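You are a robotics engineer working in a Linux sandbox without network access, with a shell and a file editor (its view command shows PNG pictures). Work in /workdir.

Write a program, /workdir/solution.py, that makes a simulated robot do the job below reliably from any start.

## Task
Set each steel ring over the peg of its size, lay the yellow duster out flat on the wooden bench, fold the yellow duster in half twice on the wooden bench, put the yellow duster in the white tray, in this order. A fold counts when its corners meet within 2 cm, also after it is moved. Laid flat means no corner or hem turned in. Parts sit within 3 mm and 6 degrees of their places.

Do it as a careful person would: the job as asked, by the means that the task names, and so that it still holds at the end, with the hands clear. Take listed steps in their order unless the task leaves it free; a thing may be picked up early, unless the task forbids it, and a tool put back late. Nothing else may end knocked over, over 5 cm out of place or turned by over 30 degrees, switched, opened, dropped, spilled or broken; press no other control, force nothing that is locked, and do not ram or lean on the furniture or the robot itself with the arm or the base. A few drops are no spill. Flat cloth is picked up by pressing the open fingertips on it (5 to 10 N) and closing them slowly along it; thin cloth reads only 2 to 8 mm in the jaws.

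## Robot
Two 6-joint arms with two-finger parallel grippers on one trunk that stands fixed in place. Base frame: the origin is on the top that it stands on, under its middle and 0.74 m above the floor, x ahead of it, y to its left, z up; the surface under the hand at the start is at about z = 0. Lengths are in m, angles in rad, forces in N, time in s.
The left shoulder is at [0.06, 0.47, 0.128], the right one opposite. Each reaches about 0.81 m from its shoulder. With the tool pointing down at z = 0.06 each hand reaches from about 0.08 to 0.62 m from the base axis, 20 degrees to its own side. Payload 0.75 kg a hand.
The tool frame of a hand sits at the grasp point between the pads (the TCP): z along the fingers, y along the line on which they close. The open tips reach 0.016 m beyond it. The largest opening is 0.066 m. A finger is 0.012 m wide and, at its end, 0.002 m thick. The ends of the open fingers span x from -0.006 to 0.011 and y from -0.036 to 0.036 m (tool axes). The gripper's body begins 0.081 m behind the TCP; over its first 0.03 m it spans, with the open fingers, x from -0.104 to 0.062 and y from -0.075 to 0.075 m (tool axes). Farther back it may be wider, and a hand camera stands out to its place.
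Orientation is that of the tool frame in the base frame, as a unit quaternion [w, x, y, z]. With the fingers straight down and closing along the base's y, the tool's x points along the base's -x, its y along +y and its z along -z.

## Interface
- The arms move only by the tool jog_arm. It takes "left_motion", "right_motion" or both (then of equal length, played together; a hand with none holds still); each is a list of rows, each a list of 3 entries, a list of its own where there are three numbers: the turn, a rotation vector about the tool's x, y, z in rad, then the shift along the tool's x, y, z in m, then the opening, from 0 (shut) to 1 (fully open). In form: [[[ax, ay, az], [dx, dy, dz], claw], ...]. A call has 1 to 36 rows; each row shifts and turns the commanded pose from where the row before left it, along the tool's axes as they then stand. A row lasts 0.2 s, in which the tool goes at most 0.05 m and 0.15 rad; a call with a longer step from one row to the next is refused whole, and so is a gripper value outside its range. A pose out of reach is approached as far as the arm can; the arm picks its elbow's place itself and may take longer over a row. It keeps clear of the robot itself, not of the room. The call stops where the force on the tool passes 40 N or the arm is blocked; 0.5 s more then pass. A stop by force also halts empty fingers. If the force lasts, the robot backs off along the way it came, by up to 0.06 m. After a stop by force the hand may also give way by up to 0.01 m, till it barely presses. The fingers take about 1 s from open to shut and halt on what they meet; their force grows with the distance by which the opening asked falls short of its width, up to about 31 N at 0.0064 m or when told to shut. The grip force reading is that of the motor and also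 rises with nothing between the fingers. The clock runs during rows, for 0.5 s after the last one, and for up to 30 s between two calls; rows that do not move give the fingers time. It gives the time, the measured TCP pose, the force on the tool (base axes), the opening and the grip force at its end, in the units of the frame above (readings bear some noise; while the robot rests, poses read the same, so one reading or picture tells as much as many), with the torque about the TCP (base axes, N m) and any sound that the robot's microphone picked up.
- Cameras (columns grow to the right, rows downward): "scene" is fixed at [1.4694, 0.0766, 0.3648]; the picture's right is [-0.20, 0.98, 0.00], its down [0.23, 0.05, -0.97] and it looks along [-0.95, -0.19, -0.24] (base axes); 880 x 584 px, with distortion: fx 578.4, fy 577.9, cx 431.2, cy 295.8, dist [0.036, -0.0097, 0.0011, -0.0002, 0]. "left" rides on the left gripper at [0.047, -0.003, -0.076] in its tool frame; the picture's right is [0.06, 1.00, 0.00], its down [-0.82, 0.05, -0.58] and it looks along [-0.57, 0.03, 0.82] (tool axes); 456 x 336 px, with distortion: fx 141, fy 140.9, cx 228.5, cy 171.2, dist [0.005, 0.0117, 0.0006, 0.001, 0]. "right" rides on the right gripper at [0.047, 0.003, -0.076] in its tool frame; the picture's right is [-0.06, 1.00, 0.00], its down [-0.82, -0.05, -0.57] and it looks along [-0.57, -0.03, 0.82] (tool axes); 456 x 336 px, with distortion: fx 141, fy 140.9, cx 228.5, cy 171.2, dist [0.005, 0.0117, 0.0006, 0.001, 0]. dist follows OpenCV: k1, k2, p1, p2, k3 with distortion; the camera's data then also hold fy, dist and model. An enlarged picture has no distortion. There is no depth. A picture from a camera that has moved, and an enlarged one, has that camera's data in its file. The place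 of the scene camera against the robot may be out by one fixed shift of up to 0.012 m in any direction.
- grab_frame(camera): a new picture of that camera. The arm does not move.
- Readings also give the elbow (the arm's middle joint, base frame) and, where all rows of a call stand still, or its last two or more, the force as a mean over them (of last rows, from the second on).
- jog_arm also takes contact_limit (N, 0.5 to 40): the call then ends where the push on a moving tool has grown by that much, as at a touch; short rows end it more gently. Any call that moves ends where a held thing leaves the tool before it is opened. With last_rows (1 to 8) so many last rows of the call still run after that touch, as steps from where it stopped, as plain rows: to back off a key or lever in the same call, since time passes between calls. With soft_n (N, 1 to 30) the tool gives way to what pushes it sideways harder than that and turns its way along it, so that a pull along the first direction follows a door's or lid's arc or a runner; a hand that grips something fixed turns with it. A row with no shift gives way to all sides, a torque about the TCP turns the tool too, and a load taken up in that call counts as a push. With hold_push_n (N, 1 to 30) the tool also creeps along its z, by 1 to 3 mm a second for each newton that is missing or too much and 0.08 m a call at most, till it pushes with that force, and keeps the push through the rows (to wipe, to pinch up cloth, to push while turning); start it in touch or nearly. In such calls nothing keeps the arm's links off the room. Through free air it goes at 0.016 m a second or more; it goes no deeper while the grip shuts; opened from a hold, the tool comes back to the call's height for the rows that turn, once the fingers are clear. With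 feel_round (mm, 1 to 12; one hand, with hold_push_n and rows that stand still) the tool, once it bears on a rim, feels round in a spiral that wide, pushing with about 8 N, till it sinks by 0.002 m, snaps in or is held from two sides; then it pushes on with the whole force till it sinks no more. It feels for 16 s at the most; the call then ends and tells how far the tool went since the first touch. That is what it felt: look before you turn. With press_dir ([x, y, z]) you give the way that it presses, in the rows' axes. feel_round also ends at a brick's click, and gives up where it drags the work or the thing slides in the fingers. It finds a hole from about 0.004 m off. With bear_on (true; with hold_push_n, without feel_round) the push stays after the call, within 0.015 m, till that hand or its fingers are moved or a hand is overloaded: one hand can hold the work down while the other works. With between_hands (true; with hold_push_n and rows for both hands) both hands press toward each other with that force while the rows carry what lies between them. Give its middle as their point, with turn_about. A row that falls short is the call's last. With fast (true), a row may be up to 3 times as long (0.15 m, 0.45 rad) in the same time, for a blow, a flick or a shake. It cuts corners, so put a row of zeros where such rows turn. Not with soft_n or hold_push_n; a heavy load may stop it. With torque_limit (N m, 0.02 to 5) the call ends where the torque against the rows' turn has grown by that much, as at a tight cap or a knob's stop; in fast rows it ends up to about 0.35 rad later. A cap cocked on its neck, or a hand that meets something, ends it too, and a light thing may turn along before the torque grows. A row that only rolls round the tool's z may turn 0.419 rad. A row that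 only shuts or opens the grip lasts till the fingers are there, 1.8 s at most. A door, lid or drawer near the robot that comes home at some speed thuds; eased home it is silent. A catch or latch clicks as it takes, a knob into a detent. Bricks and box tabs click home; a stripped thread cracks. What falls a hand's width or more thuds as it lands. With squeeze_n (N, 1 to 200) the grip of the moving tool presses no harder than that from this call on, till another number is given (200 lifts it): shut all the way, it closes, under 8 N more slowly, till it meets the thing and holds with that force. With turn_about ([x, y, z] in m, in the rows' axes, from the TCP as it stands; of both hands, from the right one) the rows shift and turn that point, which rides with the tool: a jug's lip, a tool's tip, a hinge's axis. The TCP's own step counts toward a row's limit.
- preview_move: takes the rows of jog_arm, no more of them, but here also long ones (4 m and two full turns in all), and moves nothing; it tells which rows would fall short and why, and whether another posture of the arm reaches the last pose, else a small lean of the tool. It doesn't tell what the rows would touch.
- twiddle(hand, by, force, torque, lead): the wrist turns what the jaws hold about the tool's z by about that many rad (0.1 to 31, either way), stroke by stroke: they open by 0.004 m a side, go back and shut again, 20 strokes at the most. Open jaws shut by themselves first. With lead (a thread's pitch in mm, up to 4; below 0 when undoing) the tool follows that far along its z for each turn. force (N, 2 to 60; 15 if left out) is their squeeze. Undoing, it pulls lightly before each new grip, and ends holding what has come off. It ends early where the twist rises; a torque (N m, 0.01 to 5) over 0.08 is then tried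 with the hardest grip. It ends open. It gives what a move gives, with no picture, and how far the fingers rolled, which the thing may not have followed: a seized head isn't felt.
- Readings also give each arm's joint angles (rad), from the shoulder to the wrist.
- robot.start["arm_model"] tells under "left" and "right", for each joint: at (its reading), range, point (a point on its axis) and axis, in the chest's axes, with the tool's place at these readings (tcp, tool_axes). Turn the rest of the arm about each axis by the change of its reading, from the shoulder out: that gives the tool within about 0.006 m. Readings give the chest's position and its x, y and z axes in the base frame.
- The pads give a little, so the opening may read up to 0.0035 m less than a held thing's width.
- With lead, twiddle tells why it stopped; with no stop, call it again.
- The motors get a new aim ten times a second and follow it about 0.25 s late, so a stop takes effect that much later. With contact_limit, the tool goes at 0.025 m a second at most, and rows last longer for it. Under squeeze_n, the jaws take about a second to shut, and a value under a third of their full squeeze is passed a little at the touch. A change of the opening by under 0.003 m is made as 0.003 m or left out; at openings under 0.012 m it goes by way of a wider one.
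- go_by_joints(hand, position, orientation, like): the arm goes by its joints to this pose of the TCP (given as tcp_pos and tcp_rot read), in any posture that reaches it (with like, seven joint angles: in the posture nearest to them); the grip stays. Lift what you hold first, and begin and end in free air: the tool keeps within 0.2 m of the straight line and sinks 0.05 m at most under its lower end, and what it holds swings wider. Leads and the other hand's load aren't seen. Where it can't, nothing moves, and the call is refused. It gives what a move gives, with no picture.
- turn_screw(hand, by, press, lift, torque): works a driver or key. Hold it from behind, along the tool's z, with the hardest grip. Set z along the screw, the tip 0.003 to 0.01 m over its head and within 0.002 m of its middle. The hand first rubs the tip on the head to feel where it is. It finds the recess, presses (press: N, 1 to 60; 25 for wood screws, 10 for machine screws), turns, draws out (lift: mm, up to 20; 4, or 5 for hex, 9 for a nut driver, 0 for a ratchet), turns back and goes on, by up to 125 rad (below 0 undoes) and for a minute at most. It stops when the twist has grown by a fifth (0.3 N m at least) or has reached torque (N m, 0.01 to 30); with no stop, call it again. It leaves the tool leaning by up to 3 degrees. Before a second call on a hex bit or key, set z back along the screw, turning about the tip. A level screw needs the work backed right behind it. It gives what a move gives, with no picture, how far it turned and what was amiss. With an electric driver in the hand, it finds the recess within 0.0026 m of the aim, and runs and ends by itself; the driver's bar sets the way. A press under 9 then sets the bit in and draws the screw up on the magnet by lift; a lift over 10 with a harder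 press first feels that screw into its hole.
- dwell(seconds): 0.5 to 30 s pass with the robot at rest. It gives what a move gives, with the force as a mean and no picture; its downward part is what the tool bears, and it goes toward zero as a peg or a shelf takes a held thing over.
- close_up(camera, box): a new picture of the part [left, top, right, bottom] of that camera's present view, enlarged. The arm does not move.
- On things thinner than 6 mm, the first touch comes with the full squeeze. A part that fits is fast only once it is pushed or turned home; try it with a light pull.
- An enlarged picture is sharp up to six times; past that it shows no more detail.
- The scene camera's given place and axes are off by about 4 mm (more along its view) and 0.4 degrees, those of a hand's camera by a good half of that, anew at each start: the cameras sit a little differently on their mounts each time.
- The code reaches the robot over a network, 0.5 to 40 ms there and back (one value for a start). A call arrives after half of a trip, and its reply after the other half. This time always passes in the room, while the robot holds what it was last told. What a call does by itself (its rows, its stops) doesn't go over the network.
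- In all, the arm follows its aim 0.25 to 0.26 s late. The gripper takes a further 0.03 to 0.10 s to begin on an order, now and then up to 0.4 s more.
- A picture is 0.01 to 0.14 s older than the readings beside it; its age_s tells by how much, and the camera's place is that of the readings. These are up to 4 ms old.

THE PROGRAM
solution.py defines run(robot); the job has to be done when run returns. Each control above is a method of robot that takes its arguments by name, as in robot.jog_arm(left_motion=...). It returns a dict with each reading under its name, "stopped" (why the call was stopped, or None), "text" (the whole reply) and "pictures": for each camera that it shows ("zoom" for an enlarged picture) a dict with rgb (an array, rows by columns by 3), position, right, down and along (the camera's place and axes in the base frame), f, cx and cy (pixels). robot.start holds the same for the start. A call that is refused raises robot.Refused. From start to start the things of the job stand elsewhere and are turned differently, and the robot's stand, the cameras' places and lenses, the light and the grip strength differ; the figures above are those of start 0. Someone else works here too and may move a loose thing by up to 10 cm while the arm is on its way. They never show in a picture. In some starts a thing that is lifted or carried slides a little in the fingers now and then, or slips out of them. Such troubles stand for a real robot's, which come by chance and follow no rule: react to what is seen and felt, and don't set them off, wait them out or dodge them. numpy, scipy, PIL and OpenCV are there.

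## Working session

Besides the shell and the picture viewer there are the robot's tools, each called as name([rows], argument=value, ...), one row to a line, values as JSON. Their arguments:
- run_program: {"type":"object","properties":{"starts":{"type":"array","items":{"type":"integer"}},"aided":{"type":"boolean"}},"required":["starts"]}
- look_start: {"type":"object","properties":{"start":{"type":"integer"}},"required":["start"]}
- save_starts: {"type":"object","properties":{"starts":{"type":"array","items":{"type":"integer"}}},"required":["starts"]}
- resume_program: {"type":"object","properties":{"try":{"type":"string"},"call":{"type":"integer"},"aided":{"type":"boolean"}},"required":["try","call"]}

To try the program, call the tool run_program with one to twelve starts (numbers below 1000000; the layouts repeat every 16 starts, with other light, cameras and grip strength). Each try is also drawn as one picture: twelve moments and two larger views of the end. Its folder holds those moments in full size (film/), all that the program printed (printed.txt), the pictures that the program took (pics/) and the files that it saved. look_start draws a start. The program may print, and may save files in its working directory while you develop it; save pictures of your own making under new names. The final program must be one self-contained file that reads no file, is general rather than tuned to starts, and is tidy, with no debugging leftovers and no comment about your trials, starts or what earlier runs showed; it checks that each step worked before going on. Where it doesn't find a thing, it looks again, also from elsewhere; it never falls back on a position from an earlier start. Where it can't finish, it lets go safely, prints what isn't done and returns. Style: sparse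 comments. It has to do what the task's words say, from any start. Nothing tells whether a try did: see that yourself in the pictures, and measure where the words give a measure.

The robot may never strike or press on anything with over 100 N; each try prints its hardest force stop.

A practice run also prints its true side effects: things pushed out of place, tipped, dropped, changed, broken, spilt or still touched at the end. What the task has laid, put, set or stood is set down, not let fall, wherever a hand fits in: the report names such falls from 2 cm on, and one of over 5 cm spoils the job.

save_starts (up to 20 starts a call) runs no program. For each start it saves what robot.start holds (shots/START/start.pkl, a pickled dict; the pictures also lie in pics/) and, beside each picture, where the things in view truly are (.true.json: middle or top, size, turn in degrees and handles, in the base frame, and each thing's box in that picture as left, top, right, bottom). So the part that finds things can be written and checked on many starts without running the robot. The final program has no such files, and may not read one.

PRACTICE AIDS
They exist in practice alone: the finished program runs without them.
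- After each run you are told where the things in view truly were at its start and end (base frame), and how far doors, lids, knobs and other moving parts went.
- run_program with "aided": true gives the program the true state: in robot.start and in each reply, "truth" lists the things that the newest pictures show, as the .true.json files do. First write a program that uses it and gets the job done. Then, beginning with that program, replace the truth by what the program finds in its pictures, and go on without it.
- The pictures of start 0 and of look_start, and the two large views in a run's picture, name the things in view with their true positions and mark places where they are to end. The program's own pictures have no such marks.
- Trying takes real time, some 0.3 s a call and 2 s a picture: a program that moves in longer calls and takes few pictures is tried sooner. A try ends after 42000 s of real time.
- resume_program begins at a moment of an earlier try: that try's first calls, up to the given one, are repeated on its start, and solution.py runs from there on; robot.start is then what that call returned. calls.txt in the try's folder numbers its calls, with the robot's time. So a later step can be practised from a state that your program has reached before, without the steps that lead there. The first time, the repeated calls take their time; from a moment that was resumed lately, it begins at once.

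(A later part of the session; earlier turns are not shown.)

```bash
cd /workdir && cat src/sheet.py; cat src/main.py; cat exp/m1.py; cat src/dev.py; cat build.sh; cat exp/sub.py
```

```text
SIDE = 0.289
TRAY = 0.11
RIM = 0.022
BLUR = 1.3
INSET = 0.02


def angle_between(a, b):
    """The turn about z that takes a to b, from 0 to a full turn."""
    return np.arctan2(np.cross(a, b)[..., 2], (a * b).sum(-1)) % (2 * np.pi)


def swept(outline):
    return np.cross(outline, np.roll(outline, -1, 0))[:, 2].sum() / 2


def colours(view, centre, half):
    """Places round a point with their yellowness, warmth and light as against the bench's wood."""
    places, logs, valid = view.plan(centre, half)
    hue, red = yellowness(logs), logs[..., 0] - logs[..., 1]
    wood = valid & (red > 0.08) & (abs(hue) < 0.22)
    measures = np.stack([hue, logs[..., 0] - logs[..., 2], logs.mean(2)])
    usual = np.median(measures[:, wood], 1) if wood.sum() > 200 else np.array([0.0, 0.6, 4.8])
    shown = view.inside(view.project(places))
    yellow = shown & (hue - usual[0] > 0.18) & (red > -0.08) & (logs.max(2) > np.where(valid, 3.9, 4.5))
    plain = shown & (measures[1] - usual[1] > -0.15) & (measures[2] - usual[2] > -0.35)
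    return (places, valid | yellow | plain, yellow, *(measures - usual[:, None, None]))


class Corner:
    """A place on the duster's outline: its tip, the two edges that leave it, and how unlike a bare corner it is."""

    def __init__(self, tip, edges, flaw=0.0):
        self.tip, self.edges, self.flaw = at(tip, 0.0), np.array(edges), flaw
        self.inward = unit(self.edges.sum(0))

    def beside(self, way, distance):
        """The place that far along the edge which runs most nearly that way."""
        along = self.edges[(self.edges @ way).argmax()]
        inward = unit(self.inward - along * (self.inward @ along))
        return Corner(self.tip + along * distance, [inward, inward], self.flaw) if distance else self


class Sheet:
    """The duster as one picture shows it from above."""

    def __init__(self, view, centre, half, z=0.002):
        self.view, self.z = view, z
        self.places, valid, yellow, hue, warmth, light = colours(view, at(centre, z), half)
        self.cloth = cv2.morphologyEx(yellow.astype(np.uint8), cv2.MORPH_OPEN, np.ones((3, 3)))
        contours = cv2.findContours(self.cloth, cv2.RETR_EXTERNAL, cv2.CHAIN_APPROX_NONE)[0]
        contour = max(contours, key=cv2.contourArea, default=None)
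        if contour is None or cv2.contourArea(contour) * GRID ** 2 < 0.0008:
            raise Trouble("the duster is not to be seen")
        points = gaussian_filter1d(self.places[contour[::-1, 0, 1], contour[::-1, 0, 0]] * [1, 1, 0], 1, axis=0, mode="wrap")
        points = np.r_[points, points[:1]]
        run = np.r_[0, np.cumsum(norm(np.diff(points, axis=0)))]
        outline = np.stack([np.interp(np.arange(0, run[-1], 0.001), run, column) for column in points.T], 1)
        outline = outline[::int(np.sign(swept(outline)))]
        inward = np.cross(UP, unit(np.roll(outline, -4, 0) - np.roll(outline, 4, 0)))
        self.outline = outline + inward * (BLUR * view.pixel(centre) - GRID / 2)
        self.area = swept(self.outline) / SIDE ** 2
        self.middle = (outline.min(0) + outline.max(0)) / 2
        self.hidden = cv2.dilate(np.pad(~valid[1:-1, 1:-1], 1, constant_values=True).astype(np.uint8), np.ones((7, 7)))
        self.whole = self.value(self.hidden, self.outline).mean() < 0.02
        self.foreign = valid & ((hue < -0.3) | (warmth < -0.33)) & ~yellow
        smooth = cv2.GaussianBlur(light, (0, 0), 1.0)
        self.rough = np.hypot(*np.gradient(smooth)) * cv2.erode(self.cloth, np.ones((7, 7)))
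        fine, coarse = (angle_between(*(np.roll(self.outline, way * span, 0) - self.outline for way in (-1, 1))) for span in (20, 40))
        sharp = -1.5 * fine - coarse
        found = (sharp == maximum_filter(sharp, 51, mode="wrap")) & ((fine < 2.25) | (coarse < 2.35))
        self.corners = [self.corner(index) for index in np.flatnonzero(found & (self.value(self.hidden, self.outline) == 0))]

    def value(self, image, points):
        cells = np.clip(np.round((points - self.places[0, 0]) / GRID).astype(int), 0, len(image) - 1)
        return image[cells[..., 0], cells[..., 1]]

    def corner(self, index):
        tip = self.outline[index]
        sides = [self.outline[(index + way * np.arange(6, 36)) % len(self.outline)] for way in (1, -1)]
        edges = np.array([unit(side[-10:].mean(0) - side[:10].mean(0)) for side in sides])
        crook = max(np.ptp(np.cross(side, edge)[:, 2]) for side, edge in zip(sides, edges))
        meeting = np.linalg.lstsq(np.cross(UP, edges)[:, :2], [np.cross(UP, edge) @ side.mean(0) for side, edge in zip(sides, edges)], rcond=0.1)[0]
        blunt = norm(meeting - tip[:2])
        corner = Corner(meeting if blunt < 0.005 else tip, edges)
        inside = tip + np.mgrid[0.004:0.03:0.002, 0.004:0.03:0.002].T @ edges
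        outside = tip - 0.011 * corner.inward + np.r_[0.004 * ROUND, 0.009 * ROUND]
        corner.parts = np.array([abs(angle_between(*edges) - np.pi / 2) / 0.3, crook / 0.004, min(2.0, max(0.0, blunt - 0.003) / 0.004),
                                 min(3.0, np.percentile(self.value(self.rough, inside), 95) / 0.03),
                                 4 * min(1.0, 4 * self.value(self.foreign, outside).mean()), 6 * self.value(self.cloth, outside).mean()])
        corner.flaw = corner.parts.sum()
        return corner

    def deepest(self, ground):
        """The place farthest inside the outline, on ground as low as can be."""
        depths = cv2.distanceTransform(self.cloth, cv2.DIST_L2, 5) * GRID
        place = self.places.reshape(-1, 3)[(depths / (1 + 400 * ground(self.places))).argmax()]
        return at(place, ground(place))

    def near(self, point, reach):
        """The best corner within reach of the point, if there is one."""
        close = [corner for corner in self.corners if norm(corner.tip - point) < reach]
        return min(close, key=lambda corner: corner.flaw + 4 * norm(corner.tip - point) / reach, default=None)

    def foremost(self, guess):
        """The place on the outline that stands for a corner which is turned in, if there is one."""
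        close = self.outline[(norm(self.outline - guess.tip) < 0.06) & (self.value(self.hidden, self.outline) == 0)]
        if len(close) and guess.flaw > 8:
            return Corner(close[((close - guess.tip) @ guess.inward + 0.3 * norm(close - guess.tip)).argmin()], guess.edges, 9.0)

    def beside(self, corner, way, distance):
        """The place on the outline that far from a corner, along the edge which runs most nearly that way."""
        place = corner.beside(way, distance)
        along = np.cross(UP, place.inward)
        depths, runs = (self.outline - place.tip) @ place.inward, (self.outline - place.tip) @ along
        near = (abs(runs) < distance - 0.012) & (abs(depths) < 0.02) & (self.value(self.hidden, self.outline) == 0)
        close = near & (abs(runs) < 0.008)
        if close.sum() < 8:
            return place
        inward = unit(place.inward - np.clip(np.polyfit(runs[near], depths[near], 1)[0], -0.15, 0.15) * along)
        return Corner(place.tip + depths[close].min() * place.inward, [inward, inward], corner.flaw)

    def square(self, guess):
        """The place near a guess where two straight edges would meet; its flaw is how many millimetres the tip falls short."""
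        tip, shown = guess.tip, self.outline[self.value(self.hidden, self.outline) == 0]
        for band in (0.03, 0.015, 0.008):
            for along, aside in (guess.edges, guess.edges[::-1]):
                runs, depths = (shown - tip) @ along, (shown - tip) @ aside
                near = (abs(runs - 0.05) < 0.025) & (abs(depths) < band)
                if near.sum() < 15:
                    return None
                tip = tip + np.median(depths[near]) * aside
        return Corner(tip, guess.edges, 1000 * min((shown[norm(shown - tip) < 0.06] - tip) @ guess.inward, default=0.06))

    def stagger(self, corner):
        """How far the layers' edges lie apart along either side of a corner, by steps in the outline and by edges inside it."""
        view, shown, spans = self.view, self.outline[self.value(self.hidden, self.outline) == 0], []
        ticks = np.arange(-0.012, 0.055, 0.0004)
        for along, aside in (corner.edges, corner.edges[::-1]):
            places = at(corner.tip, self.z) + ticks[::-1, None, None] * along + ticks[:, None] * aside
            light = gaussian_filter1d(view.sample(view.logs[..., :2].mean(2), view.project(places)), 2.0, 0)
            steps = gaussian_filter1d(light, 1.0, 1, order=1) - gaussian_filter1d(light, 4.0, 1, order=1)
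            # Each edge is followed toward the corner; its score peaks where it ends.
            scores = [np.zeros(len(ticks))]
            for gain in np.clip(steps / max(0.004, 4 * np.median(abs(steps))) - 1, -1, 1) * view.clear(places):
                scores.append(np.maximum(0, np.maximum(scores[-1], maximum_filter(scores[-1], 3) - 0.2) + gain))
            inner = [ticks[column] for row, column in peaks(np.array(scores[1:]), 20, 15) if ticks[-1 - row] < 0.03]
            runs, depths = (shown - corner.tip) @ along, (shown - corner.tip) @ aside
            rim = depths[(runs > 0.004) & (runs < 0.04) & (depths < runs - 0.003)]
            spans.append(max([*inner, *rim], default=0.04) - rim.min(initial=0.0))
        return np.array(spans)

    def squared(self):
        return [self.square(corner) or corner for corner in self.frame()]

    def hem(self, side):
        """How far the outline lies inside one of the four sides, from near one end of it to near the other."""
        first, second = np.roll(self.squared(), -side)[:2]
        along = unit(second.tip - first.tip)
        runs, depths = (self.outline - first.tip) @ along, (self.outline - first.tip) @ np.cross(UP, along)
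        return np.array([min(depths[abs(runs - run) < 0.004], default=0.0) for run in np.linspace(0.03, norm(second.tip - first.tip) - 0.03, 21)])

    def frame(self):
        """The corners of the rectangle round it: near right, far right, far left, near left."""
        box = np.c_[cv2.boxPoints(cv2.minAreaRect(self.outline[:, :2].astype(np.float32))), np.zeros(4)]
        box = box[np.argsort([heading(point - box.mean(0)) for point in box])]
        return [Corner(box[i], unit(box[[i - 3, i - 1]] - box[i]), 99.0) for i in range(4)]


def halving(sheet, corners, side, depth=INSET):
    """The place that far inside the middle of the right, far, left or near side."""
    first, second = corners[side].tip, corners[side - 3].tip
    return (first + second) / 2 + (depth + sheet.hem(side)[10]) * np.cross(UP, unit(second - first))


def sides(corners):
    """Lengths of the right, far, left and near side."""
    tips = np.array([corner.tip for corner in corners])
    return norm(np.roll(tips, -1, 0) - tips)


def find_tray(view, centre, half):
    """[x, y, z, yaw] of the white square with the tray's size that stands out best from the wood."""
    places, valid, yellow, hue, warmth, light = colours(view, at(centre, RIM), half)
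    white = (valid & (warmth < -0.28) & (light > -0.15))[::3, ::3].astype(np.float32)
    wood = (valid & ~yellow & (warmth > -0.2))[::3, ::3].astype(np.float32)
    offsets = np.mgrid[-42:43, -42:43].transpose(1, 2, 0) * 3 * GRID
    trials = []
    for yaw in np.radians(np.arange(-45, 45, 5)):
        out = abs(offsets @ turn(yaw * UP)[:2, :2]).max(-1) - TRAY
        inner, outer = (out < 0) & (out > -0.03), (out > 0.003) & (out < 0.018)
        score = sum(cv2.filter2D(image, -1, (mask / mask.sum()).astype(np.float32), borderType=cv2.BORDER_CONSTANT)
                    for image, mask in ((white - wood, inner), (0.5 * wood - white, outer)))
        trials.append((score.max(), yaw, places[::3, ::3].reshape(-1, 3)[score.argmax()]))
    score, yaw, place = max(trials, key=lambda trial: trial[0])
    log('   tray', round(float(score), 2), place, round(np.degrees(yaw)))  # dev
    return np.r_[at(place, 0.0), yaw] if score > 0.75 else None


def find_edge(view, centre, half):
    """The y at which the bench's wood gives way to the floor on the left."""
    places, valid, yellow, hue, warmth, light = colours(view, centre, half)
    rows = abs(places[:, 0, 0] - centre[0]) < 0.04
    profile = np.ma.median(np.ma.masked_array(warmth, ~valid | yellow)[rows], axis=0).filled(np.nan)
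    for index in range(16, len(profile) - 24):
        wood, floor = np.median(profile[index - 16:index - 2]), profile[index + 3:index + 24].max()
        if wood > -0.15 and wood - floor > 0.2:
            near = np.clip((profile[index - 4:index + 12] - floor) / (wood - floor), 0, 1)
            return places[0, index - 4, 1] + (near.sum() - 0.5) * GRID


def run(robot):
    body = Body(robot)
    rings = Rings(body)
    rings.run()
    undone = [f"the {bore} mm ring is not on its peg" for bore in rings.missing()]
    duster = rings.stand and Duster(body, rings.survey, rings.stand.place)
    if duster:
        duster.run()
    if not (duster and duster.done):
        undone.append("the duster does not lie folded in the tray")
    for hand in body.hands:
        with suppress(Trouble):
            body.travel({hand: hand.rest})
    print("Not done: " + "; ".join(undone) if undone else "The job is done.")

ORDER = [192, 193, 194, 195, 196, 197, 198, 199, 200, 201, 202, 203]
ROLLS = {'A': (-1.2, -0.85, -0.55, -0.3, -0.05, 0.35, 0.62), 'B': (-1.35, -1.1, -0.85, -0.6, -0.4, -0.05, 0.35)}
def variant():
    i = ORDER.index(START) if START in ORDER else 0
    V.update(aside=(0.042, 0.052, 0.062)[i % 3], lag='AB'[i % 2], slack=1, leeway=0.03)
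    V['rolls'] = ROLLS[V['lag']]
    log('V', V)
def run(robot):
    body = Body(robot); DEV['truth'] = robot.start.get('truth'); DEV['limit'] = 92 * 60
    rings = Rings(body); variant()
    try:
        DEV['simlimit'] = 450
        try: rings.run()
        except Exception: log(traceback.format_exc()); print(traceback.format_exc()[-150:])
        DEV['simlimit'] = 1e9
        log('SEATED', rings.seated, DEV['t'], 'OFF', None if dev_peg(30) is None or rings.stand is None else rings.stand.place[:3] - dev_peg(30))
        duster = Duster(body, rings.survey, rings.stand.place if rings.stand else np.array([0.41, -0.3]))
        duster.run(); log('DONE', duster.done, DEV['t'])
    except SystemExit: pass
    except Exception: log(traceback.format_exc()); print(traceback.format_exc()[-150:])
import os, time, pickle, traceback
_LOG = open('log.txt', 'w', buffering=1)
_T0 = time.time()
DEV = {'truth': None, 'pics': 0, 't': 0, 'tag': '', 'n': 0}
START = int(os.getcwd().split('start')[-1].split('_')[0])
NAMES = {'eight': 8, 'twelve': 12, 'sixteen': 16, 'twenty': 20, 'twenty-four': 24, 'thirty': 30}
def log(*a):
    with np.printoptions(precision=4, suppress=True, linewidth=220):
        print(*a, file=_LOG)
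def dev_note(body, r, rows=None, options=None):
    dev_merge(r); dt = r['time'] - DEV['t']; DEV['t'] = r['time']; DEV['n'] += 1
    DEV['read'] = {k: v for k, v in r.items() if k not in ('pictures', 'truth', 'text')}
    if time.time() - _T0 > DEV.get('limit', 1e9): raise SystemExit
    extra = [l[:200] for l in r['text'].split('\n') if not l.startswith(('left_', 'right_', 'chest', 'time', 'left joints allow', 'right joints allow', 'stops so far', 'truth'))]
    s = f"  [{time.time()-_T0:.0f}s t={r['time']:.1f} #{DEV['n']}]"
    for h in body.hands:
        if rows is None or h.side + '_motion' in rows:
            a = h.aim; e = (h.now - a) * 1000
            s += f" {h.side[0].upper()} {np.round(a,3).tolist()} e {np.round(e[:3],1).tolist()}{np.round(e[3:]).astype(int).tolist()} F {h.force.tolist()} w {h.width*1000:.1f}"
    log(s, *extra)
    with open('moves.pkl', 'ab') as f:
        pickle.dump(dict(r={k: v for k, v in r.items() if k not in ('pictures', 'truth')}, sent={h.side: h.sent for h in body.hands}, rows=rows, options=options), f)
def dev_truth(name):
    T = [t for t in (DEV['truth'] or []) if name in t['name']]
    return T[0] if T else None
def dev_ring(bore):
    T = [t for t in (DEV['truth'] or []) if 'setting ring' in t['name'] and NAMES[t['name'].split()[0]] == bore]
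    return T[0] if T else None
def dev_peg(bore):
    T = dev_truth('ring stand')
    return None if T is None else at(T['centre'], PEG_TOP) + [PEG_PLACE[bore] - 0.12, 0, 0]
def dev_cloth(tag=''):
    T = dev_truth('yellow duster')
    if T is None: return None
    c = np.array(T['own_corners'])
    log('DUSTER', tag, 'open', T['lies_open'], 'top', T['top_z'], 'own', T['own_corners'], 'sides', np.linalg.norm(c-np.roll(c,-1,0),axis=1).round(3), 'diag', np.linalg.norm(c[:2]-c[2:],axis=1).round(3))
    return T
def dev_pic(reply, name, box, body):
    p = list(reply['pictures'].values())[0]
    dev_merge(reply); DEV['n'] += 1
    e = dict(cam=name, box=box, tag=DEV['tag'], pic=dict(p, rgb=None), truth=reply.get('truth'), t=DEV['t'], n=DEV['pics'],
             read=DEV.get('read'), png=cv2.imencode('.png', p['rgb'])[1].tobytes())
    if name != 'scene': e['errors'] = getattr(body, name).errors.copy()
    with open('log.pkl', 'ab') as f: pickle.dump(e, f)
    log('  pic', DEV['pics'], name, DEV['tag']); DEV['pics'] += 1
def dev_merge(r):
    DEV['truth'] = list({t['name']: t for t in (DEV['truth'] or []) + (r.get('truth') or [])}.values())
def dev_marks(R):
    log('MARKS stand', R.stand.place if R.stand else None, {b: (((m.place[:3] - dev_ring(b)['centre'] - [0, 0, .007]) * 1000).round().tolist() if dev_ring(b) else m.place[:3].round(3).tolist()) for b, m in R.loose.items()})
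    for h in R.body.hands: log('   errors', h.side, (h.errors * 1000).round(1))
def dev_grasp(hand, ring, pose):
    T = dev_ring(ring.bore)
    log('GRASP', hand.side, ring.bore, ring.middle, 'tilt', round(np.degrees(ring.tilt)), 'swing', round(np.degrees(pose[3] - hand.bearing(pose))), 'tool', round(np.degrees(pose[4])), *([] if not T else ['err', ((ring.middle - T['centre']) * 1000).round(1), T['tilt']]))
def dev_held(hand, held, ring, peg):
    T = dev_ring(ring.bore); P = dev_peg(ring.bore); seen = Held(hand, ring)
    log('HELD', ring.bore, 'score', round(ring.score, 2), 'was', (held.middle * 1000).round(1), round(np.degrees(held.tilt), 1), 'seen', (seen.middle * 1000).round(1), round(np.degrees(seen.tilt), 1), 'lean', np.degrees(ring.lean).round(1),
        *([] if not T or P is None else ['relerr', ((ring.middle - peg - T['centre'] + P) * 1000).round(1), 'ringz', round((ring.middle[2] - T['centre'][2]) * 1000, 1), 'tilt', T['tilt']]))
def dev_over(R, hand, held, peg):
    T = dev_ring(held.bore); P = dev_peg(held.bore)
    if T and P is not None: log('OVER', held.bore, ((T['centre'] - P) * 1000).round(1), T['tilt'])
def dev_placed(view, ring, peg):
    T = dev_ring(ring.bore); P = dev_peg(ring.bore)
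    log('PLACED', ring.bore, 'score', round(ring.score, 2), 'off', ((view.ground(view.project(ring.top), SEAT + THICK) - peg) * 1000).round(1)[:2], 'z', round(ring.top[2] * 1000, 1), 'tilt', round(np.degrees(ring.tilt), 1), *([] if not T or P is None else ['true', ((T['centre'] - P) * 1000).round(1), T['tilt']]))
def dev_scene(body, P, zoom, tag):
    ref = body.robot.start['pictures']['scene']; q = (np.array(P) - ref['position']) @ np.array([ref['right'], ref['down'], ref['along']]).T
    size = np.array(ref['rgb'].shape[1::-1]); c = np.clip(ref['f'] * q[:2] / q[2] + [ref['cx'], ref['cy']] - size / zoom / 2, 0, size - size / zoom)
    box = np.r_[c, c + size / zoom].astype(int).tolist(); DEV['tag'] = tag
    dev_pic(body.robot.close_up(camera='scene', box=box), 'scene', box, body)
DEV.update(step='', lays=0)
V = {}
def dev_cloth(tag=''):
    T = dev_truth('yellow duster')
    if T is None: return None
    c = np.array(T['own_corners'])
    log('DUSTER', tag, 'open', T['lies_open'], 'top', T['top_z'], 'own', (c * 1000).round().astype(int).tolist(), 'sides', (np.linalg.norm(c-np.roll(c,-1,0),axis=1) * 1000).round().astype(int), 'diag', (np.linalg.norm(c[:2]-c[2:],axis=1) * 1000).round().astype(int))
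    return T
def dev_sheet(D, sheet):
    c = sheet.squared()
    log('SHEET', f"t={DEV['t']:.0f} folds", D.folds, 'sm', int(D.smoothed), 'area %.3f' % sheet.area, sheet.whole, 'box', (sides(sheet.frame())[:2] * 1000).round(), 'sides', (sides(c) * 1000).round(), 'blunt', [round(float(k.flaw)) for k in c], 'all', [(int(k.tip[0] * 1000), int(k.tip[1] * 1000), round(float(k.flaw), 1)) for k in sheet.corners])
    dev_cloth('sheet')
    if D.folds or sheet.area > 0.9: dev_scene(D.body, sheet.middle, 2.6 + D.folds, f'state{D.folds}')
def dev_measure(D, sheet, rough, c):
    T = dev_truth('yellow duster'); P = np.array([k.tip for k in c]); extra = []
    if T and not D.folds:
        o = np.array(T['own_corners']); o = o[[norm(o - p).argmin() for p in P]]; d = (P - o)[:, :2]
        extra = ['own', [int(norm(np.array(T['own_corners']) - p).argmin()) for p in P], 'z', (o[:, 2] * 1000).round().astype(int).tolist(), 'err', (d * 1000).round().astype(int).tolist()]
    log('MEASURE', D.folds, 'blunt', [round(float(k.flaw)) for k in c], 'sides', (sides(c) * 1000).round().astype(int).tolist(), 'dents', [round(sheet.hem(s).max() * 1000) for s in range(4)],
        'moved', ((P - [k.tip for k in rough])[:, :2] * 1000).round().astype(int).tolist(), *extra)
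def dev_tamp(body, hand, corner):
    DEV['tag'] = 'tamp'; body.picture(hand, corner.tip + 0.01 * corner.inward, 2.0); T = dev_truth('yellow duster')
    if T: o = np.array(T['own_corners']); k = norm(o - corner.tip).argmin(); log('TAMP own', k, 'z', round(o[k, 2] * 1000))
def dev_tip(hand, guess, seen):
    log('TIP', DEV['tag'], hand.side, (guess.tip[:2] * 1000).round(), *([None] if seen is None else ['moved', ((seen.tip - guess.tip)[:2] * 1000).round(), 'in', round(np.degrees(heading(seen.inward))), 'flaw', round(seen.flaw, 1), getattr(seen, 'parts', np.zeros(1)).round(1)]))
def dev_pinch(body, hand, opening, info):
    DEV['tag'] = 'up ' + DEV['step']; body.picture(hand, hand.tips - 0.03 * UP, 2.2)
    log('PINCH', DEV['step'], hand.side, round(opening * 1000), info, 'w', round(hand.width * 1000, 1), 'OK' if hand.width > 0.0008 else 'FAIL')
    T = dev_truth('yellow duster')
    if T: log('   corners from tips', ((np.array(T['own_corners']) - hand.tips) * 1000).round().astype(int).tolist())
def dev_down(body, poses):
    for h, p in poses.items(): log('DOWN', DEV['step'], h.side, ((h.now - p)[:3] * 1000).round(1), h.force, 'w', round(h.width * 1000, 1))
    dev_scene(body, np.mean([h.tips for h in poses], 0) + [0.05, 0, 0], 3, 'down ' + DEV['step']); dev_cloth('down ' + DEV['step'])
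    if DEV['step'] == 'fold2': DEV['tag'] = 'land fold2'; body.picture(body.left, body.left.tips - [0.045, 0.02, 0.005], 1.8)
def dev_hang(body):
    tag = DEV['tag']; dev_scene(body, np.mean([h.tips for h in body.hands if h.grip < 0.1], 0) - 0.13 * UP, 2.2, 'hang ' + DEV['step']); dev_cloth('hang ' + DEV['step']); DEV['tag'] = tag
def dev_spread():
    T = dev_truth('yellow duster')
    if T is None: return 0
    c = np.array(T['own_corners']); return norm(c[:, None] - c).max()
def dev_packet(tag, body=None, point=None, *extra):
    if body is not None: dev_scene(body, point, 5, 'packet ' + tag)
    T = dev_truth('yellow duster')
    if T: log('PACKET', DEV['step'], tag, 'own', (np.array(T['own_corners']) * 1000).round().astype(int).tolist(), 'spread', round(dev_spread() * 1000), 'open', T['lies_open'], 'top', T['top_z'], *extra)
def dev_excess(D, corner, excess, tag):
    hand = D.body.left; DEV['tag'] = 'zoom ' + tag; D.body.picture(hand, corner.tip + 0.015 * corner.inward, 4.5)
    dev_packet(tag, D.body, corner.tip + 0.05 * corner.inward, 'excess', (excess * 1000).round().astype(int).tolist(), 'leeway', round(D.leeway() * 1000, 1))
def dev_own():
    T = dev_truth('yellow duster'); return np.zeros((4, 3)) if T is None else np.array(T['own_corners'])
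def dev_slide(D, tag, info):
    hand = D.body.left
    if tag != 'moved': dev_scene(D.body, hand.tips, 3.5, 'slide ' + tag)
    log('SLIDE', D.folds, tag, info, 'tips', (hand.tips * 1000).round(1), 'F', hand.force, 'own', (dev_own() * 1000).round().astype(int).tolist())
def dev_ends(D, corners, target, seen, end):
    log('ENDS over', [(c.tip[:2] * 1000).round().tolist() for c in corners], 'target', (target.tip * 1000).round(1), round(target.flaw), 'seen', (seen.tip * 1000).round(1), round(seen.flaw), 'end', (end * 1000).round(1), 'own', (dev_own() * 1000).round().astype(int).tolist())
def dev_jaws(D, tag, point):
    hand = D.body.left
    if tag == 'shut': DEV['tag'] = 'jaws ' + tag; D.body.picture(hand, hand.tips, 1.0)
    dev_scene(D.body, point, 6, 'edge ' + tag)
    log('JAWS', tag, 'tips-point', ((hand.tips - point) * 1000).round(1), 'roll', round(hand.now[5], 3), 'w', round(hand.width * 1000, 1), 'F', hand.force, 'own', (dev_own() * 1000).round().astype(int).tolist())
def dev_clamp(D, end, held):
    log('PINCH fold2 left 60 held', ((held - end) * 1000).round(1), 'w', round(D.body.left.width * 1000, 1), 'OK')
def dev_late(body, tag, point, centre):
    dev_packet(tag, body, point); DEV['tag'] = tag + ' fold2'; body.picture(body.left, centre, 1.8)
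#!/bin/sh
# build.sh MAIN
cd /workdir && cat src/core.py src/dev.py src/see.py src/sheet.py src/rings.py src/cloth.py $1 > solution.py
def sub(path, old, new, n=1):
    s=open(path).read(); assert s.count(old)==n,(path,old,s.count(old)); open(path,'w').write(s.replace(old,new))
def between(path, a, b, new):
    s=open(path).read(); i=s.index(a); j=s.index(b,i) if b else len(s); open(path,'w').write(s[:i]+new+s[j:])
C,S,H,R,K,D=[f'/workdir/src/{n}.py' for n in ('core','see','sheet','rings','cloth','dev')]
```

```bash
cd /workdir && cat src/see.py; cat exp/mock.py; cat exp/seq.py
```

```text
BORES = (30, 24, 20, 16, 12, 8)
OUTER = dict(zip(BORES, (0.0534, 0.0473, 0.0423, 0.0373, 0.0322, 0.0272)))
PEG_PLACE = dict(zip(BORES, (0.0, 0.0611, 0.1167, 0.1673, 0.2128, 0.2533)))
THICK = 0.014
CHAMFER = 0.0009
BOARD = 0.010
SEAT = 0.0263
PEG_TOP = 0.043
GRID = 0.0015
ROUND = np.stack([level(a) for a in np.linspace(0, 2 * np.pi, 36, endpoint=False)])


class View:
    """An undistorted picture from a hand's camera."""

    def __init__(self, picture, hand):
        self.hand, self.reading, self.opening = hand, hand.reading, hand.width
        self.focal = picture["f"]
        self.middle = np.array([picture["cx"], picture["cy"]])
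        pos, rot = self.reading
        axes = Rotation.from_matrix(np.c_[picture["right"], picture["down"], picture["along"]]).as_matrix()
        self.swing = (rot @ hand.mount[1]).T @ axes
        self.locate()
        self.rgb = picture["rgb"]
        self.logs = np.log(cv2.GaussianBlur(self.rgb.astype(np.float32), (0, 0), 0.8) + 6)
        light = np.exp(self.logs).mean(2)
        self.layers = np.dstack([light / np.median(light), 1.5 * (self.logs[..., 0] - self.logs[..., 2])])

    def locate(self):
        self.pos, rot = self.hand.camera(self.reading)
        self.rot = rot @ self.swing

    def clear(self, points):
        """Which points are in the picture and not behind a finger."""
        pos, rot = self.hand.true(*self.reading)
        lens, rays = (self.pos - pos) @ rot, (points - self.pos) @ rot
        near = lens + rays * (lens[0] - 0.012) / np.maximum(-rays[..., :1], 1e-6)
        far = lens + rays / np.maximum(-rays[..., :1] / (lens[0] + 0.007), rays[..., 2:] / (TIP - lens[2]))
        aside = abs(near[..., 1]) - self.opening / 2
        hidden = (near[..., 2] < TIP + 0.004 - 0.4 * np.maximum(0, aside - 0.005)) & (abs(far[..., 1]) > self.opening / 2 - 0.005)
        return self.inside(self.project(points)) & ~hidden

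    def plan(self, centre, half):
        """The ground round a point as seen from above: places, log colours and where they are valid."""
        ticks = np.arange(-half, half + GRID / 2, GRID)
        places = centre + np.stack(np.meshgrid(ticks, ticks, [0.0], indexing="ij"), -1)[:, :, 0]
        valid = self.clear(places)
        if valid.sum() < 100:
            raise Trouble("the camera does not show the place")
        return places, self.sample(self.logs, self.project(places)), valid

    def project(self, points):
        local = (points - self.pos) @ self.rot
        return self.focal * local[..., :2] / np.maximum(local[..., 2:], 1e-3) + self.middle

    def ground(self, pixels, z):
        flat = (pixels - self.middle) / self.focal
        rays = np.concatenate([flat, np.ones_like(flat[..., :1])], -1) @ self.rot.T
        return self.pos + rays * (z - self.pos[2]) / np.minimum(rays[..., 2:], -0.02)

    def inside(self, pixels, margin=2):
        return ((pixels >= margin) & (pixels < np.array(self.rgb.shape[1::-1]) - margin)).all(-1)

    def pixel(self, point):
        """Size of a pixel at the point."""
        return (point - self.pos) @ self.rot[:, 2] / self.focal

    @staticmethod
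    def sample(image, pixels):
        flat = pixels.reshape(-1, pixels.shape[-2], 2).astype(np.float32)
        values = np.concatenate([cv2.remap(image, part, None, cv2.INTER_LINEAR, borderMode=cv2.BORDER_REPLICATE)
                                 for part in np.array_split(flat, len(flat) // 30000 + 1)])
        return values.reshape(pixels.shape[:-1] + image.shape[2:])

    def grain(self, blur):
        """Edge directions as doubled angles, of nearly unit length where an edge is clear."""
        smooth = cv2.GaussianBlur(self.layers, (0, 0), blur)
        slope = (np.gradient(smooth, axis=1) + 1j * np.gradient(smooth, axis=0)) * blur
        field = (slope ** 2).sum(2) / ((abs(slope) ** 2).sum(2) + 0.07 ** 2)
        return np.dstack([field.real, field.imag]).astype(np.float32)

    def normals(self, points, tangents):
        pixels = self.project(points)
        along = unit(self.project(points + 1e-4 * tangents) - pixels)
        return pixels, along[..., ::-1] * [1, -1]

    def agreement(self, grain, points, tangents):
        pixels, across = self.normals(points, tangents)
        doubled = np.stack([across[..., 0] ** 2 - across[..., 1] ** 2, 2 * across[..., 0] * across[..., 1]], -1)
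        return (self.sample(grain, pixels) * doubled).sum(-1) * self.inside(pixels)

    def snap(self, model, start, spread, windows):
        """Fits model(x) -> (points, tangents) to the edges nearby; gives x and which points lie on one."""
        x = np.array(start, float)
        for window in windows:
            points, tangents = model(x)
            pixels, across = self.normals(points, tangents)
            size = self.pixel(points.mean(0))
            span = max(2.5, window / size)
            steps = np.linspace(-span, span, 41)
            profile = self.sample(self.layers, pixels[:, None] + across[:, None] * steps[:, None])
            strength = norm(gaussian_filter1d(profile, 1.5, axis=1, order=1, mode="nearest")) * 20 / span
            peak = (strength * np.exp(-0.7 * (steps / span) ** 2)).argmax(1)
            weight = strength ** 2 * (abs(np.arange(41) - peak[:, None]) <= 3) + 1e-12
            edges = pixels + across * ((weight * steps).sum(1) / weight.sum(1))[:, None]
            seen = self.inside(pixels, 4) & (strength[np.arange(len(peak)), peak] > 0.025) & (abs(peak - 20) < 18)
            noise = max(0.5, 0.12 * span)

            def misfit(x):
                off = ((self.project(model(x)[0]) - edges) * across).sum(1) / noise
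                return np.r_[np.sign(off) * np.sqrt(np.log1p(off ** 2)) * seen, (x - start) / spread]

            x = least_squares(misfit, x, x_scale=spread, max_nfev=12).x
        return x, seen & (abs(misfit(x)[:len(seen)]) < 1.3)


def ring_edges(top, lean, bore, sight=None, bias=0.0):
    """Rims of a ring's upper face, with its chamfers if a line of sight is given; lean is its turn about x and y."""
    axes = turn(np.r_[lean, 0.0])
    spokes, axis = ROUND @ axes.T, axes[:, 2]
    outward = np.r_[spokes, -spokes]
    rims = np.r_[spokes * OUTER[bore] / 2, spokes * bore / 2000] + bias * outward
    if sight is None:
        rims -= CHAMFER * np.r_[0.45 * spokes, -spokes]
    else:
        rims -= CHAMFER * np.where(((outward + axis) @ sight < 0)[:, None], axis, outward)
    return np.asarray(top)[..., None, :] + rims, np.cross(axis, outward)


class Ring:
    def __init__(self, top, lean, bore, score):
        self.top, self.lean, self.bore, self.score = top, lean, bore, score
        self.axis = turn(np.r_[lean, 0.0])[:, 2]
        self.middle = top - self.axis * THICK / 2
        self.tilt = norm(lean)


def fit_ring(view, top, reach, bores, depth=0.008, known=False):
    """The ring whose upper face best fits the picture within reach of top."""
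    step = max(0.0013, reach / 9)
    grain = view.grain(max(1.0, 0.7 * step / view.pixel(top)))
    sight = unit(top - view.pos)
    side = unit(np.cross(sight, level(0.3)))
    ticks = np.arange(-reach, reach + 1e-6, step)
    places = np.array([top + a * side + b * np.cross(sight, side) for a in ticks for b in ticks if np.hypot(a, b) <= reach])
    places = view.ground(view.project(places), top[2])
    tilts = [np.zeros(2)] + [lean * spoke[:2] for lean in (0.28, 0.55) for spoke in ROUND[::4 if lean < 0.4 else 3]]
    tilts = [lean for lean in tilts if not lean.any() or turn(np.r_[lean, 0.0])[:, 2] @ sight < -0.3]
    sight = None if known else sight
    trials = []
    for bore in bores:
        for lean in tilts:
            tops = np.concatenate([places + unit(places - view.pos) * d for d in ((0.0,) if lean.any() else (-depth, 0.0, depth))])
            points, tangents = ring_edges(tops, lean, bore, sight)
            match = view.agreement(grain, points[:, ::2], tangents[::2]).mean(1)
            trials.append((match.max() - 0.1 * norm(lean), bore, np.r_[tops[match.argmax()], lean, 0.0]))
    grain = view.grain(max(1.0, 0.0005 / view.pixel(top)))

    def refine(bore, start, sight, windows):
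        def model(x):
            return ring_edges(x[:3], x[3:5], bore, sight, x[5])
        x, _ = view.snap(model, start, np.array([0.006, 0.006, 0.006, 0.15, 0.15, 0.0001]), windows)
        return Ring(x[:3], x[3:5], bore, view.agreement(grain, *model(x)).mean())

    rings = [refine(bore, start, sight, (0.003, 0.002, 0.0012, 0.001))
             for _, bore, start in sorted(trials, key=lambda trial: -trial[0])[:4]]
    ring = max(rings, key=lambda ring: ring.score - 0.1 * ring.tilt - 4 * abs(ring.top[2] - top[2]))
    face = refine(ring.bore, np.r_[ring.top, ring.lean, 0.0], None, (0.0012, 0.001))
    return Ring(face.top, face.lean, ring.bore, max(ring.score, face.score))


def peaks(score, least, apart):
    found = np.argwhere((score == maximum_filter(score, apart)) & (score > least))
    return sorted(map(tuple, found), key=lambda index: -score[index])


def yellowness(logs):
    """About 0 for wood and greys, above for yellow, below for red."""
    return 2.25 * logs[..., 1] - 1.25 * logs[..., 0] - logs[..., 2]


def band(image, inner, outer):
    """Mean of a plan image over a circular band round each place."""
    count = int(outer / GRID) + 1
    radius = norm(np.mgrid[-count:count + 1, -count:count + 1].T) * GRID
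    kernel = np.clip((outer - radius) / GRID + 0.5, 0, 1) * (radius >= inner)
    return cv2.filter2D(image.astype(np.float32), -1, kernel / kernel.sum())


def spot_rings(view, centre, half, least=0.34):
    """Places that look like a bright grey band round a hole."""
    places, logs, valid = view.plan(at(centre, THICK + BOARD / 2), half)
    light, warmth = logs.mean(2), logs[..., 0] - logs[..., 2]
    cold = np.percentile(warmth[valid], 85) - warmth
    steel = np.clip((cold - 0.19) / 0.14, 0, 1) * np.clip((light - np.median(light[valid]) + 0.3) / 0.2, 0, 1)
    steel *= valid & (cold < 1.0)
    scores = [band(steel, bore / 2000, outer / 2) - 0.55 * band(steel, 0, bore / 2500)
              - 0.55 * band(steel, outer / 2 + 0.002, outer / 2 + 0.008) for bore, outer in OUTER.items()]
    return [places[index] for index in peaks(np.max(scores, 0) * valid, least, 31)]


def peg_top(stand, bore):
    """A stand is [x, y, z, yaw] of the top of its largest peg."""
    return stand[:3] + PEG_PLACE[bore] * level(stand[3])


def fit_peg(view, top, bore, reach):
    """The place and score of the peg's top that best fits the picture within reach of top."""
    far = ROUND @ unit(at(top - view.pos, 0)) > 0
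    tangents = np.cross(UP, ROUND)

    def model(x):
        rim = ROUND * (bore / 2000 - 0.0005 + x[2]) - np.outer(np.where(far, 0.0015, PEG_TOP - SEAT), UP)
        return at(x, top[2]) + rim, tangents

    step = max(0.0008, reach / 8)
    ticks = np.arange(-reach, reach + 1e-6, step)
    shifts = np.stack(np.meshgrid(ticks, ticks, [0.0]), -1).reshape(-1, 1, 3)
    grain = view.grain(max(1.0, 0.7 * step / view.pixel(top)))
    match = view.agreement(grain, model(at(top, 0))[0] + shifts, tangents).mean(1)
    x, _ = view.snap(model, at(top, 0) + shifts[match.argmax(), 0], np.array([0.003, 0.003, 0.0003]), (0.002, 0.0012, 0.001))
    return at(x, top[2]), view.agreement(view.grain(max(1.0, 0.0005 / view.pixel(top))), *model(x)).mean()


def spot_pegs(view, centre, half, least=3.6):
    """{bore: top} for a row of dark grey discs with the stand's spacing and sizes."""
    places, logs, valid = view.plan(at(centre, (PEG_TOP + SEAT) / 2), half)
    row, sizes = np.array(list(PEG_PLACE.values())), np.array(BORES) / 2000 - 0.0005
    red = 2 * logs[..., 0] - logs[..., 2]
    scores = np.array([band(red, size + 0.002, size + 0.006) - band(red, 0.4 * size, size + 0.0005) for size in sizes])
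    rough = np.array([abs(band(red, 0.4 * size, size) - band(red, 0, 0.5 * size)) for size in sizes])
    scores = (scores - rough) * (band(valid, 0, 0.006) > 0.9)
    found = peaks(scores.max(0), 0.35, 17)[:30]
    spots, radii = np.array([places[i] for i in found]), np.array([sizes[scores[:, i, j].argmax()] for i, j in found])
    best, pegs = least, {}
    for i, j in np.ndindex(len(spots), len(spots)):
        for k in range(4):
            scale = norm(spots[j] - spots[i]) / (row[k + 2] - row[k])
            if abs(scale - 1) < 0.15:
                guesses = spots[i] + np.outer((row - row[k]) * scale, unit(spots[j] - spots[i]))
                misses = (norm(guesses[:, None] - spots) / 0.012) ** 2 + ((radii - sizes[:, None] * scale) / 0.005) ** 2
                fits = np.maximum(0, 1 - misses.min(1))
                if fits.sum() - abs(scale - 1) > best:
                    best = fits.sum() - abs(scale - 1)
                    pegs = {bore: spots[n] for bore, n, fit in zip(BORES, misses.argmin(1), fits) if fit > 0}
    return {bore: view.ground(view.project(spot + UP * (PEG_TOP - SEAT) / 2), PEG_TOP) for bore, spot in pegs.items()}


class Mark:
    """A thing that stays in place while it is seen from several sides: [x, y, z, yaw]."""

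    def __init__(self, place, height, leeway):
        self.place, self.height, self.leeway = np.array(place, float), height, leeway


class Survey:
    """Learns the arms' errors and the marks' places together from sightings."""

    def __init__(self, hands):
        self.hands = hands
        self.sightings = []

    def add(self, view, mark, point, along=0.0, ranged=False):
        pos, rot = view.hand.camera(view.reading)
        self.sightings.append((view.hand, view.reading, (point - pos) @ rot, mark, along, ranged))

    def solve(self):
        marks = list({id(sighting[3]): sighting[3] for sighting in self.sightings}.values())
        count = len(ARM_ERRORS)
        for sweep in range(4):
            weights = np.concatenate([1 / ARM_ERRORS] * 2 + [[1, 1, 1 / mark.leeway, 1] for mark in marks])
            misses = np.concatenate([-hand.errors for hand in self.hands]
                                    + [[0, 0, mark.height - mark.place[2], 0] for mark in marks])
            matrix, values, frames = [np.diag(weights)], [weights * misses], {}
            for hand, reading, local, mark, along, ranged in self.sightings:
                if id(reading) not in frames:
                    frames[id(reading)] = hand.camera(reading) + hand.joints(*reading)
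                pos, rot, points, axes = frames[id(reading)]
                ray, distance = rot @ unit(local), norm(local)
                point = mark.place[:3] + along * level(mark.place[3])
                slopes = np.zeros((3, len(weights)))
                first, place = count * self.hands.index(hand), 2 * count + 4 * marks.index(mark)
                slopes[:, first:first + count] = np.r_[np.cross(axes, point - points), np.eye(3),
                                                       np.cross(reading[1].T, point - pos), reading[1].T].T
                slopes[:, place:place + 4] = -np.c_[np.eye(3), along * level(mark.place[3] + np.pi / 2)]
                scale = (np.eye(3) - np.outer(ray, ray)) / (0.0005 + 0.002 * distance)
                scale += np.outer(ray, ray) / (distance * (0.015 if ranged else 1.0))
                miss = scale @ (point - pos - rot @ local)
                trust = 1 / np.sqrt(1 + miss @ miss / (400, 36, 9, 9)[sweep])
                matrix.append(trust * scale @ slopes)
                values.append(trust * miss)
            matrix = np.vstack(matrix)
            change = np.linalg.solve(matrix.T @ matrix, matrix.T @ np.concatenate(values))
            for hand, part in zip(self.hands, change[:2 * count].reshape(2, -1)):
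                hand.errors = hand.errors + part
            for mark, part in zip(marks, change[2 * count:].reshape(-1, 4)):
                mark.place = mark.place + part
        if marks: log('   survey misses', np.sort([norm(v) for v in values[1:]])[[len(values) // 2 - 1, -1]], len(values) - 1)  # dev
"""Kinematic stand-in with a crude renderer for smoke tests: python3 exp/mock.py START"""
import sys, os, pickle, json, numpy as np, importlib.util, cv2
from scipy.spatial.transform import Rotation as Rot
class Refused(Exception): pass
NM={'eight':8,'twelve':12,'sixteen':16,'twenty':20,'twenty-four':24,'thirty':30}
OD=dict(zip((30,24,20,16,12,8),(.0534,.0473,.0423,.0373,.0322,.0272))); PP=dict(zip((30,24,20,16,12,8),(0,.0611,.1167,.1673,.2128,.2533)))
class Robot:
    Refused=Refused
    def __init__(s,n):
        s.start=pickle.load(open(f'/workdir/shots/{n%16}/start.pkl','rb')); T={}
        for c in ('scene','left','right'):
            d=json.load(open(f'/workdir/shots/{n%16}/pics/000_{c}.true.json'))
            for t in (d if isinstance(d,list) else d.get('things',d)): T[t['name']]=t
        T.setdefault('ring stand',dict(name='ring stand',centre=[.53,-.3,.02]))
        s.start['truth']=list(T.values()); s.t=0; s.calls=0; s.pics=0; s.T=T
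        s.rings={NM[t['name'].split()[0]]:t for t in T.values() if 'setting ring' in t['name']}; s.sy=[t for t in T.values() if 'ring stand' in t['name']][0]['centre'][1]
        s.p={h:np.array(s.start[h+'_tcp_pos']) for h in('left','right')}; s.R={}; s.w={h:.066 for h in s.p}; s.held={}; s.m={}
        for h in s.p:
            w,x,y,z=s.start[h+'_tcp_rot']; R=s.R[h]=Rot.from_quat([x,y,z,w]).as_matrix(); c=s.start['pictures'][h]
            s.m[h]=((c['position']-s.p[h])@R,R.T@np.c_[c['right'],c['down'],c['along']])
        s.cloth=np.array([t for t in T.values() if 'yellow duster' in t['name']][0]['own_corners'])
        s.state=0; s.last=np.ones(3); s.was={h:False for h in s.p}; s.tray=np.array(T.get('duster tray',dict(centre=[.595,s.sy+.65]))['centre'][:2])
        c=s.cloth.mean(0); s.cloth=c+np.array([[-.09,.04,0],[0,-.08,0],[.07,0,0],[.02,.09,0]])
    def cloth_step(s):
        shut={h:s.w[h]<.005 and h not in s.held for h in s.p}; L,R=[s.p[h]+.016*s.R[h][:,2] for h in s.p]; y=s.sy+.375; a=.1445; st=s.state
        opened=s.was['left'] and not shut['left']; s.was=shut; P=None
        if st==0 and shut['left'] and L[1]>.36 and L[2]<.08: P=[L[:2],L[:2]+[-.06,-.3],L[:2]+[0,-.37],L[:2]+[.07,-.3]]
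        elif st==1 and opened: P=[R[:2]-[0,.02],[.37,y+.01],L[:2]]
        elif st==2 and opened: P=[[.15,y-.1],[.36,y-a],[.36,y+a],[.18,y+.1]]
        elif st==3 and opened: P=[[.15,y-a],[.439,y-a],[.439,y+a],[.15,y+a]]
        elif st==4 and opened: m=max(.1,y-.02); P=[[.265,m-a],[.41,m-a],[.41,m+a],[.265,m+a]]
        elif st==5 and opened and L[1]<s.sy+.7: c=s.cloth; P=[c[0,:2],c[1,:2],c[1,:2]+[0,a],c[0,:2]+[0,a]]
        elif st==6 and opened: P=s.tray+np.array([[-1,-1],[1,-1],[1,1],[-1,1]])*.072
        if st>=5 and abs(s.w['left']-.012)<.0005 and max(L[2],s.last[2])<.013 and abs(s.R['left'][1,2])<.3: s.cloth=s.cloth+(L-s.last)*[1,1,0]
        s.last=L
        if P is not None: s.state+=1; s.cloth=np.c_[np.array(P),np.zeros(len(P))]
    def reply(s,**k):
        s.cloth_step()
        r={a:b for a,b in s.start.items() if a!='pictures'}; r.update(time=s.t,stopped=None,text='',pictures={})
        for h in s.p:
            q=Rot.from_matrix(s.R[h]).as_quat(); r[h+'_tcp_pos']=s.p[h].tolist(); r[h+'_tcp_rot']=[q[3],*q[:3]]; r[h+'_width']=max(s.w[h],OD[s.held[h][0]]-.001 if h in s.held else .0035)
            r[h+'_force']=[0,0,12. if s.p[h][2]<.0195 and not s.held else 0]
        r.update(k); s.calls+=1; return r
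    def jog_arm(s,left_motion=None,right_motion=None,**o):
        if left_motion and right_motion: assert len(left_motion)==len(right_motion)
        k=3 if o.get('fast') else 1; json.dumps([left_motion,right_motion,o])
        for h,m in (('left',left_motion),('right',right_motion)):
            if not m: continue
            assert 1<=len(m)<=36; n=len(m)
            for a,d,g in m:
                assert np.linalg.norm(d)<=.05*k and 0<=g<=1 and np.linalg.norm(a)<=.15*k,(a,d,g)
                s.p[h]=s.p[h]+s.R[h]@d; s.R[h]=s.R[h]@Rot.from_rotvec(a).as_matrix(); s.w[h]=g*.066
                w=s.p[h]-.2*s.R[h][:,2]-[.06,.47 if h=='left' else -.47,.128]
                if np.linalg.norm(w)>.607: print('FAR',h,s.p[h].round(3),np.linalg.norm(w).round(3),round(s.t,1))
                if h in s.held:
                    b,l=s.held[h]; c=s.p[h]+s.R[h]@l
                    if s.w[h]>OD[b]: del s.held[h]; c[2]=.0333 if c[2]>.025 else .007
                    s.rings[b]['centre']=c.tolist()
                else:
                    for b,t in s.rings.items():
                        l=(t['centre']-s.p[h])@s.R[h]
                        if s.w[h]<OD[b] and np.linalg.norm(l-[0,0,.01])<.012: s.held[h]=(b,l)
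        s.t+=n*.2+.5; return s.reply()
    def go_by_joints(s,**k):
        json.dumps(k); h=k["hand"]; w,x,y,z=k["orientation"]; s.p[h]=np.array(k["position"]); s.R[h]=Rot.from_quat([x,y,z,w]).as_matrix(); return s.reply()
    def dwell(s,seconds): s.t+=seconds; return s.reply()
    def close_up(s,camera,box):
        c=s.start['pictures'][camera]; H,W=c['rgb'].shape[:2]; assert 0<=box[0]<box[2]<=W and 0<=box[1]<box[3]<=H,box
        s.pics+=1
        if camera=='scene': return dict(pictures={'zoom':c},text='',stopped=None,truth=s.reply()['truth'])
        k=W/(box[2]-box[0]); f=c['f']*k; m=(np.array([c['cx'],c['cy']])-box[:2])*k; pos=s.p[camera]+s.R[camera]@s.m[camera][0]; R=s.R[camera]@s.m[camera][1]
        im=np.zeros((H,W,3),np.uint8); im[:]=(180,135,95); a=np.linspace(0,6.283,48); C=np.c_[np.cos(a),np.sin(a),0*a]
        def poly(P,col,hull=False):
            q=(np.array(P)-pos)@R
            if q[:,2].min()<.02:
                q=np.array([p for a,b in zip(q,np.roll(q,-1,0)) for p in ([a] if a[2]>=.02 else [])+([a+(b-a)*(.02-a[2])/(b[2]-a[2])] if (a[2]-.02)*(b[2]-.02)<0 else [])])
                if len(q)<3: return
            u=((f*q[:,:2]/q[:,2:]+m)*16).astype(np.int32); cv2.fillPoly(im,[cv2.convexHull(u) if hull else u],col,cv2.LINE_AA,4)
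        for x in np.arange(.365,.69,.033): poly([[x,s.sy-.035,.01],[x+.034,s.sy-.035,.01],[x+.034,s.sy+.195,.01],[x,s.sy+.195,.01]],(130,75,78)); poly([[x,s.sy-.03,.026],[x+.034,s.sy-.03,.026],[x+.034,s.sy+.03,.026],[x,s.sy+.03,.026]],(200,140,85))
        for x in np.arange(0,.8,.1): poly([[x,s.sy+.84,0],[x+.101,s.sy+.84,0],[x+.101,s.sy+1.4,0],[x,s.sy+1.4,0]],(130,120,122))
        for q in np.ndindex(4,4): poly(np.c_[s.tray-.11+(np.array([[0,0],[1,0],[1,1],[0,1]])+q)*.055,[.022]*4],(230,228,225))
        poly(s.cloth*[1,1,0],(215,185,50),True)
        for b in OD: p=np.array([.41+PP[b],s.sy,0]); r=b/2000-.0005; poly(np.r_[p+C*r+[0,0,.0263],p+C*r+[0,0,.0415]],(70,70,72),True)
        for b,t in sorted(s.rings.items(),key=lambda x:x[1]['centre'][2]):
            p=np.array(t['centre'])+[0,0,.007]; poly(p+C*(OD[b]/2-.0004),(225,225,228)); poly(p+C*(b/2000+.0004),(90,70,60))
        im=np.clip(im+np.random.normal(0,2,im.shape),0,255).astype(np.uint8)
        return dict(text='',stopped=None,truth=s.reply()['truth'],pictures={'zoom':dict(rgb=im,position=pos.tolist(),right=R[:,0],down=R[:,1],along=R[:,2],f=f,cx=m[0],cy=m[1])})
if __name__=='__main__':
    import time
    for n in map(int,sys.argv[1:]):
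        d=f'/tmp/mock/000_start{n}'; os.system(f'rm -rf {d}'); os.makedirs(d); os.chdir(d); t0=time.time()
        sp=importlib.util.spec_from_file_location('sol','/workdir/solution.py'); m=importlib.util.module_from_spec(sp); sp.loader.exec_module(m)
        r=Robot(n); getattr(m,'DEV',{})['once']=1; m.run(r); print(n,'time',round(r.t),'calls',r.calls,'pics',r.pics,'cpu',round(time.time()-t0),'rings',len(r.rings),'cloth state',r.state)
import sys,re,ast,numpy as np
for run in sys.argv[1:]:
    out=[]
    for l in open(run+'/log.txt'):
        if l.startswith('SEATED'): out.append('S%d'%(l.split('}')[0].count(',')+1 if '{' in l else 0))
        if l.startswith('SHEET'): cur=re.match(r'SHEET t=(\d+) folds (\d)',l)
        if l.startswith('DUSTER sheet'):
            c=np.array(ast.literal_eval(re.search(r'own (\[\[.*?\]\])',l).group(1))); D=np.linalg.norm(c[:,None]-c,axis=2)
            f=int(cur.group(2)); x='' if not f else '{%d}'%D.max() if f==2 else '{%d,%d}'%tuple(np.sort(D[np.triu_indices(4,1)])[:2])
            out.append(f"{l.split()[3][1:]}{x}")
        if l.startswith('PINCH'): out.append(dict(first='q',trail='t',apex='a',pair='p',middle='m',fold1='F',fold2='G',stow='S',again='A')[l.split()[1]]+('!' if 'FAIL' in l else '')+(l.split()[-2] if l.split()[1] in('fold2','stow') else ''))
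        if l.startswith('IRON'): out.append('i')
        if l.startswith('SHORT'): out.append('short')
        if l.startswith('TROUBLE') and out: out.append('<'+' '.join(l.split()[1:])[-14:]+'>')
        if l.startswith('DONE'): out.append('DONE@%d\n     '%float(l.split()[2]))
    s=' '.join(out); s=re.sub(r'(p|F) \1(?=[ \n])',r'\1',s); s=re.sub(r'(<[^>]*> )\1+',lambda m:m.group(1)+'x%d '%(len(m.group(0))//len(m.group(1))),s); s=re.sub(r'(?<=\bi) (?=i)','',s).replace('q t a','qta')
    print(run.split('start')[-1],s)
```

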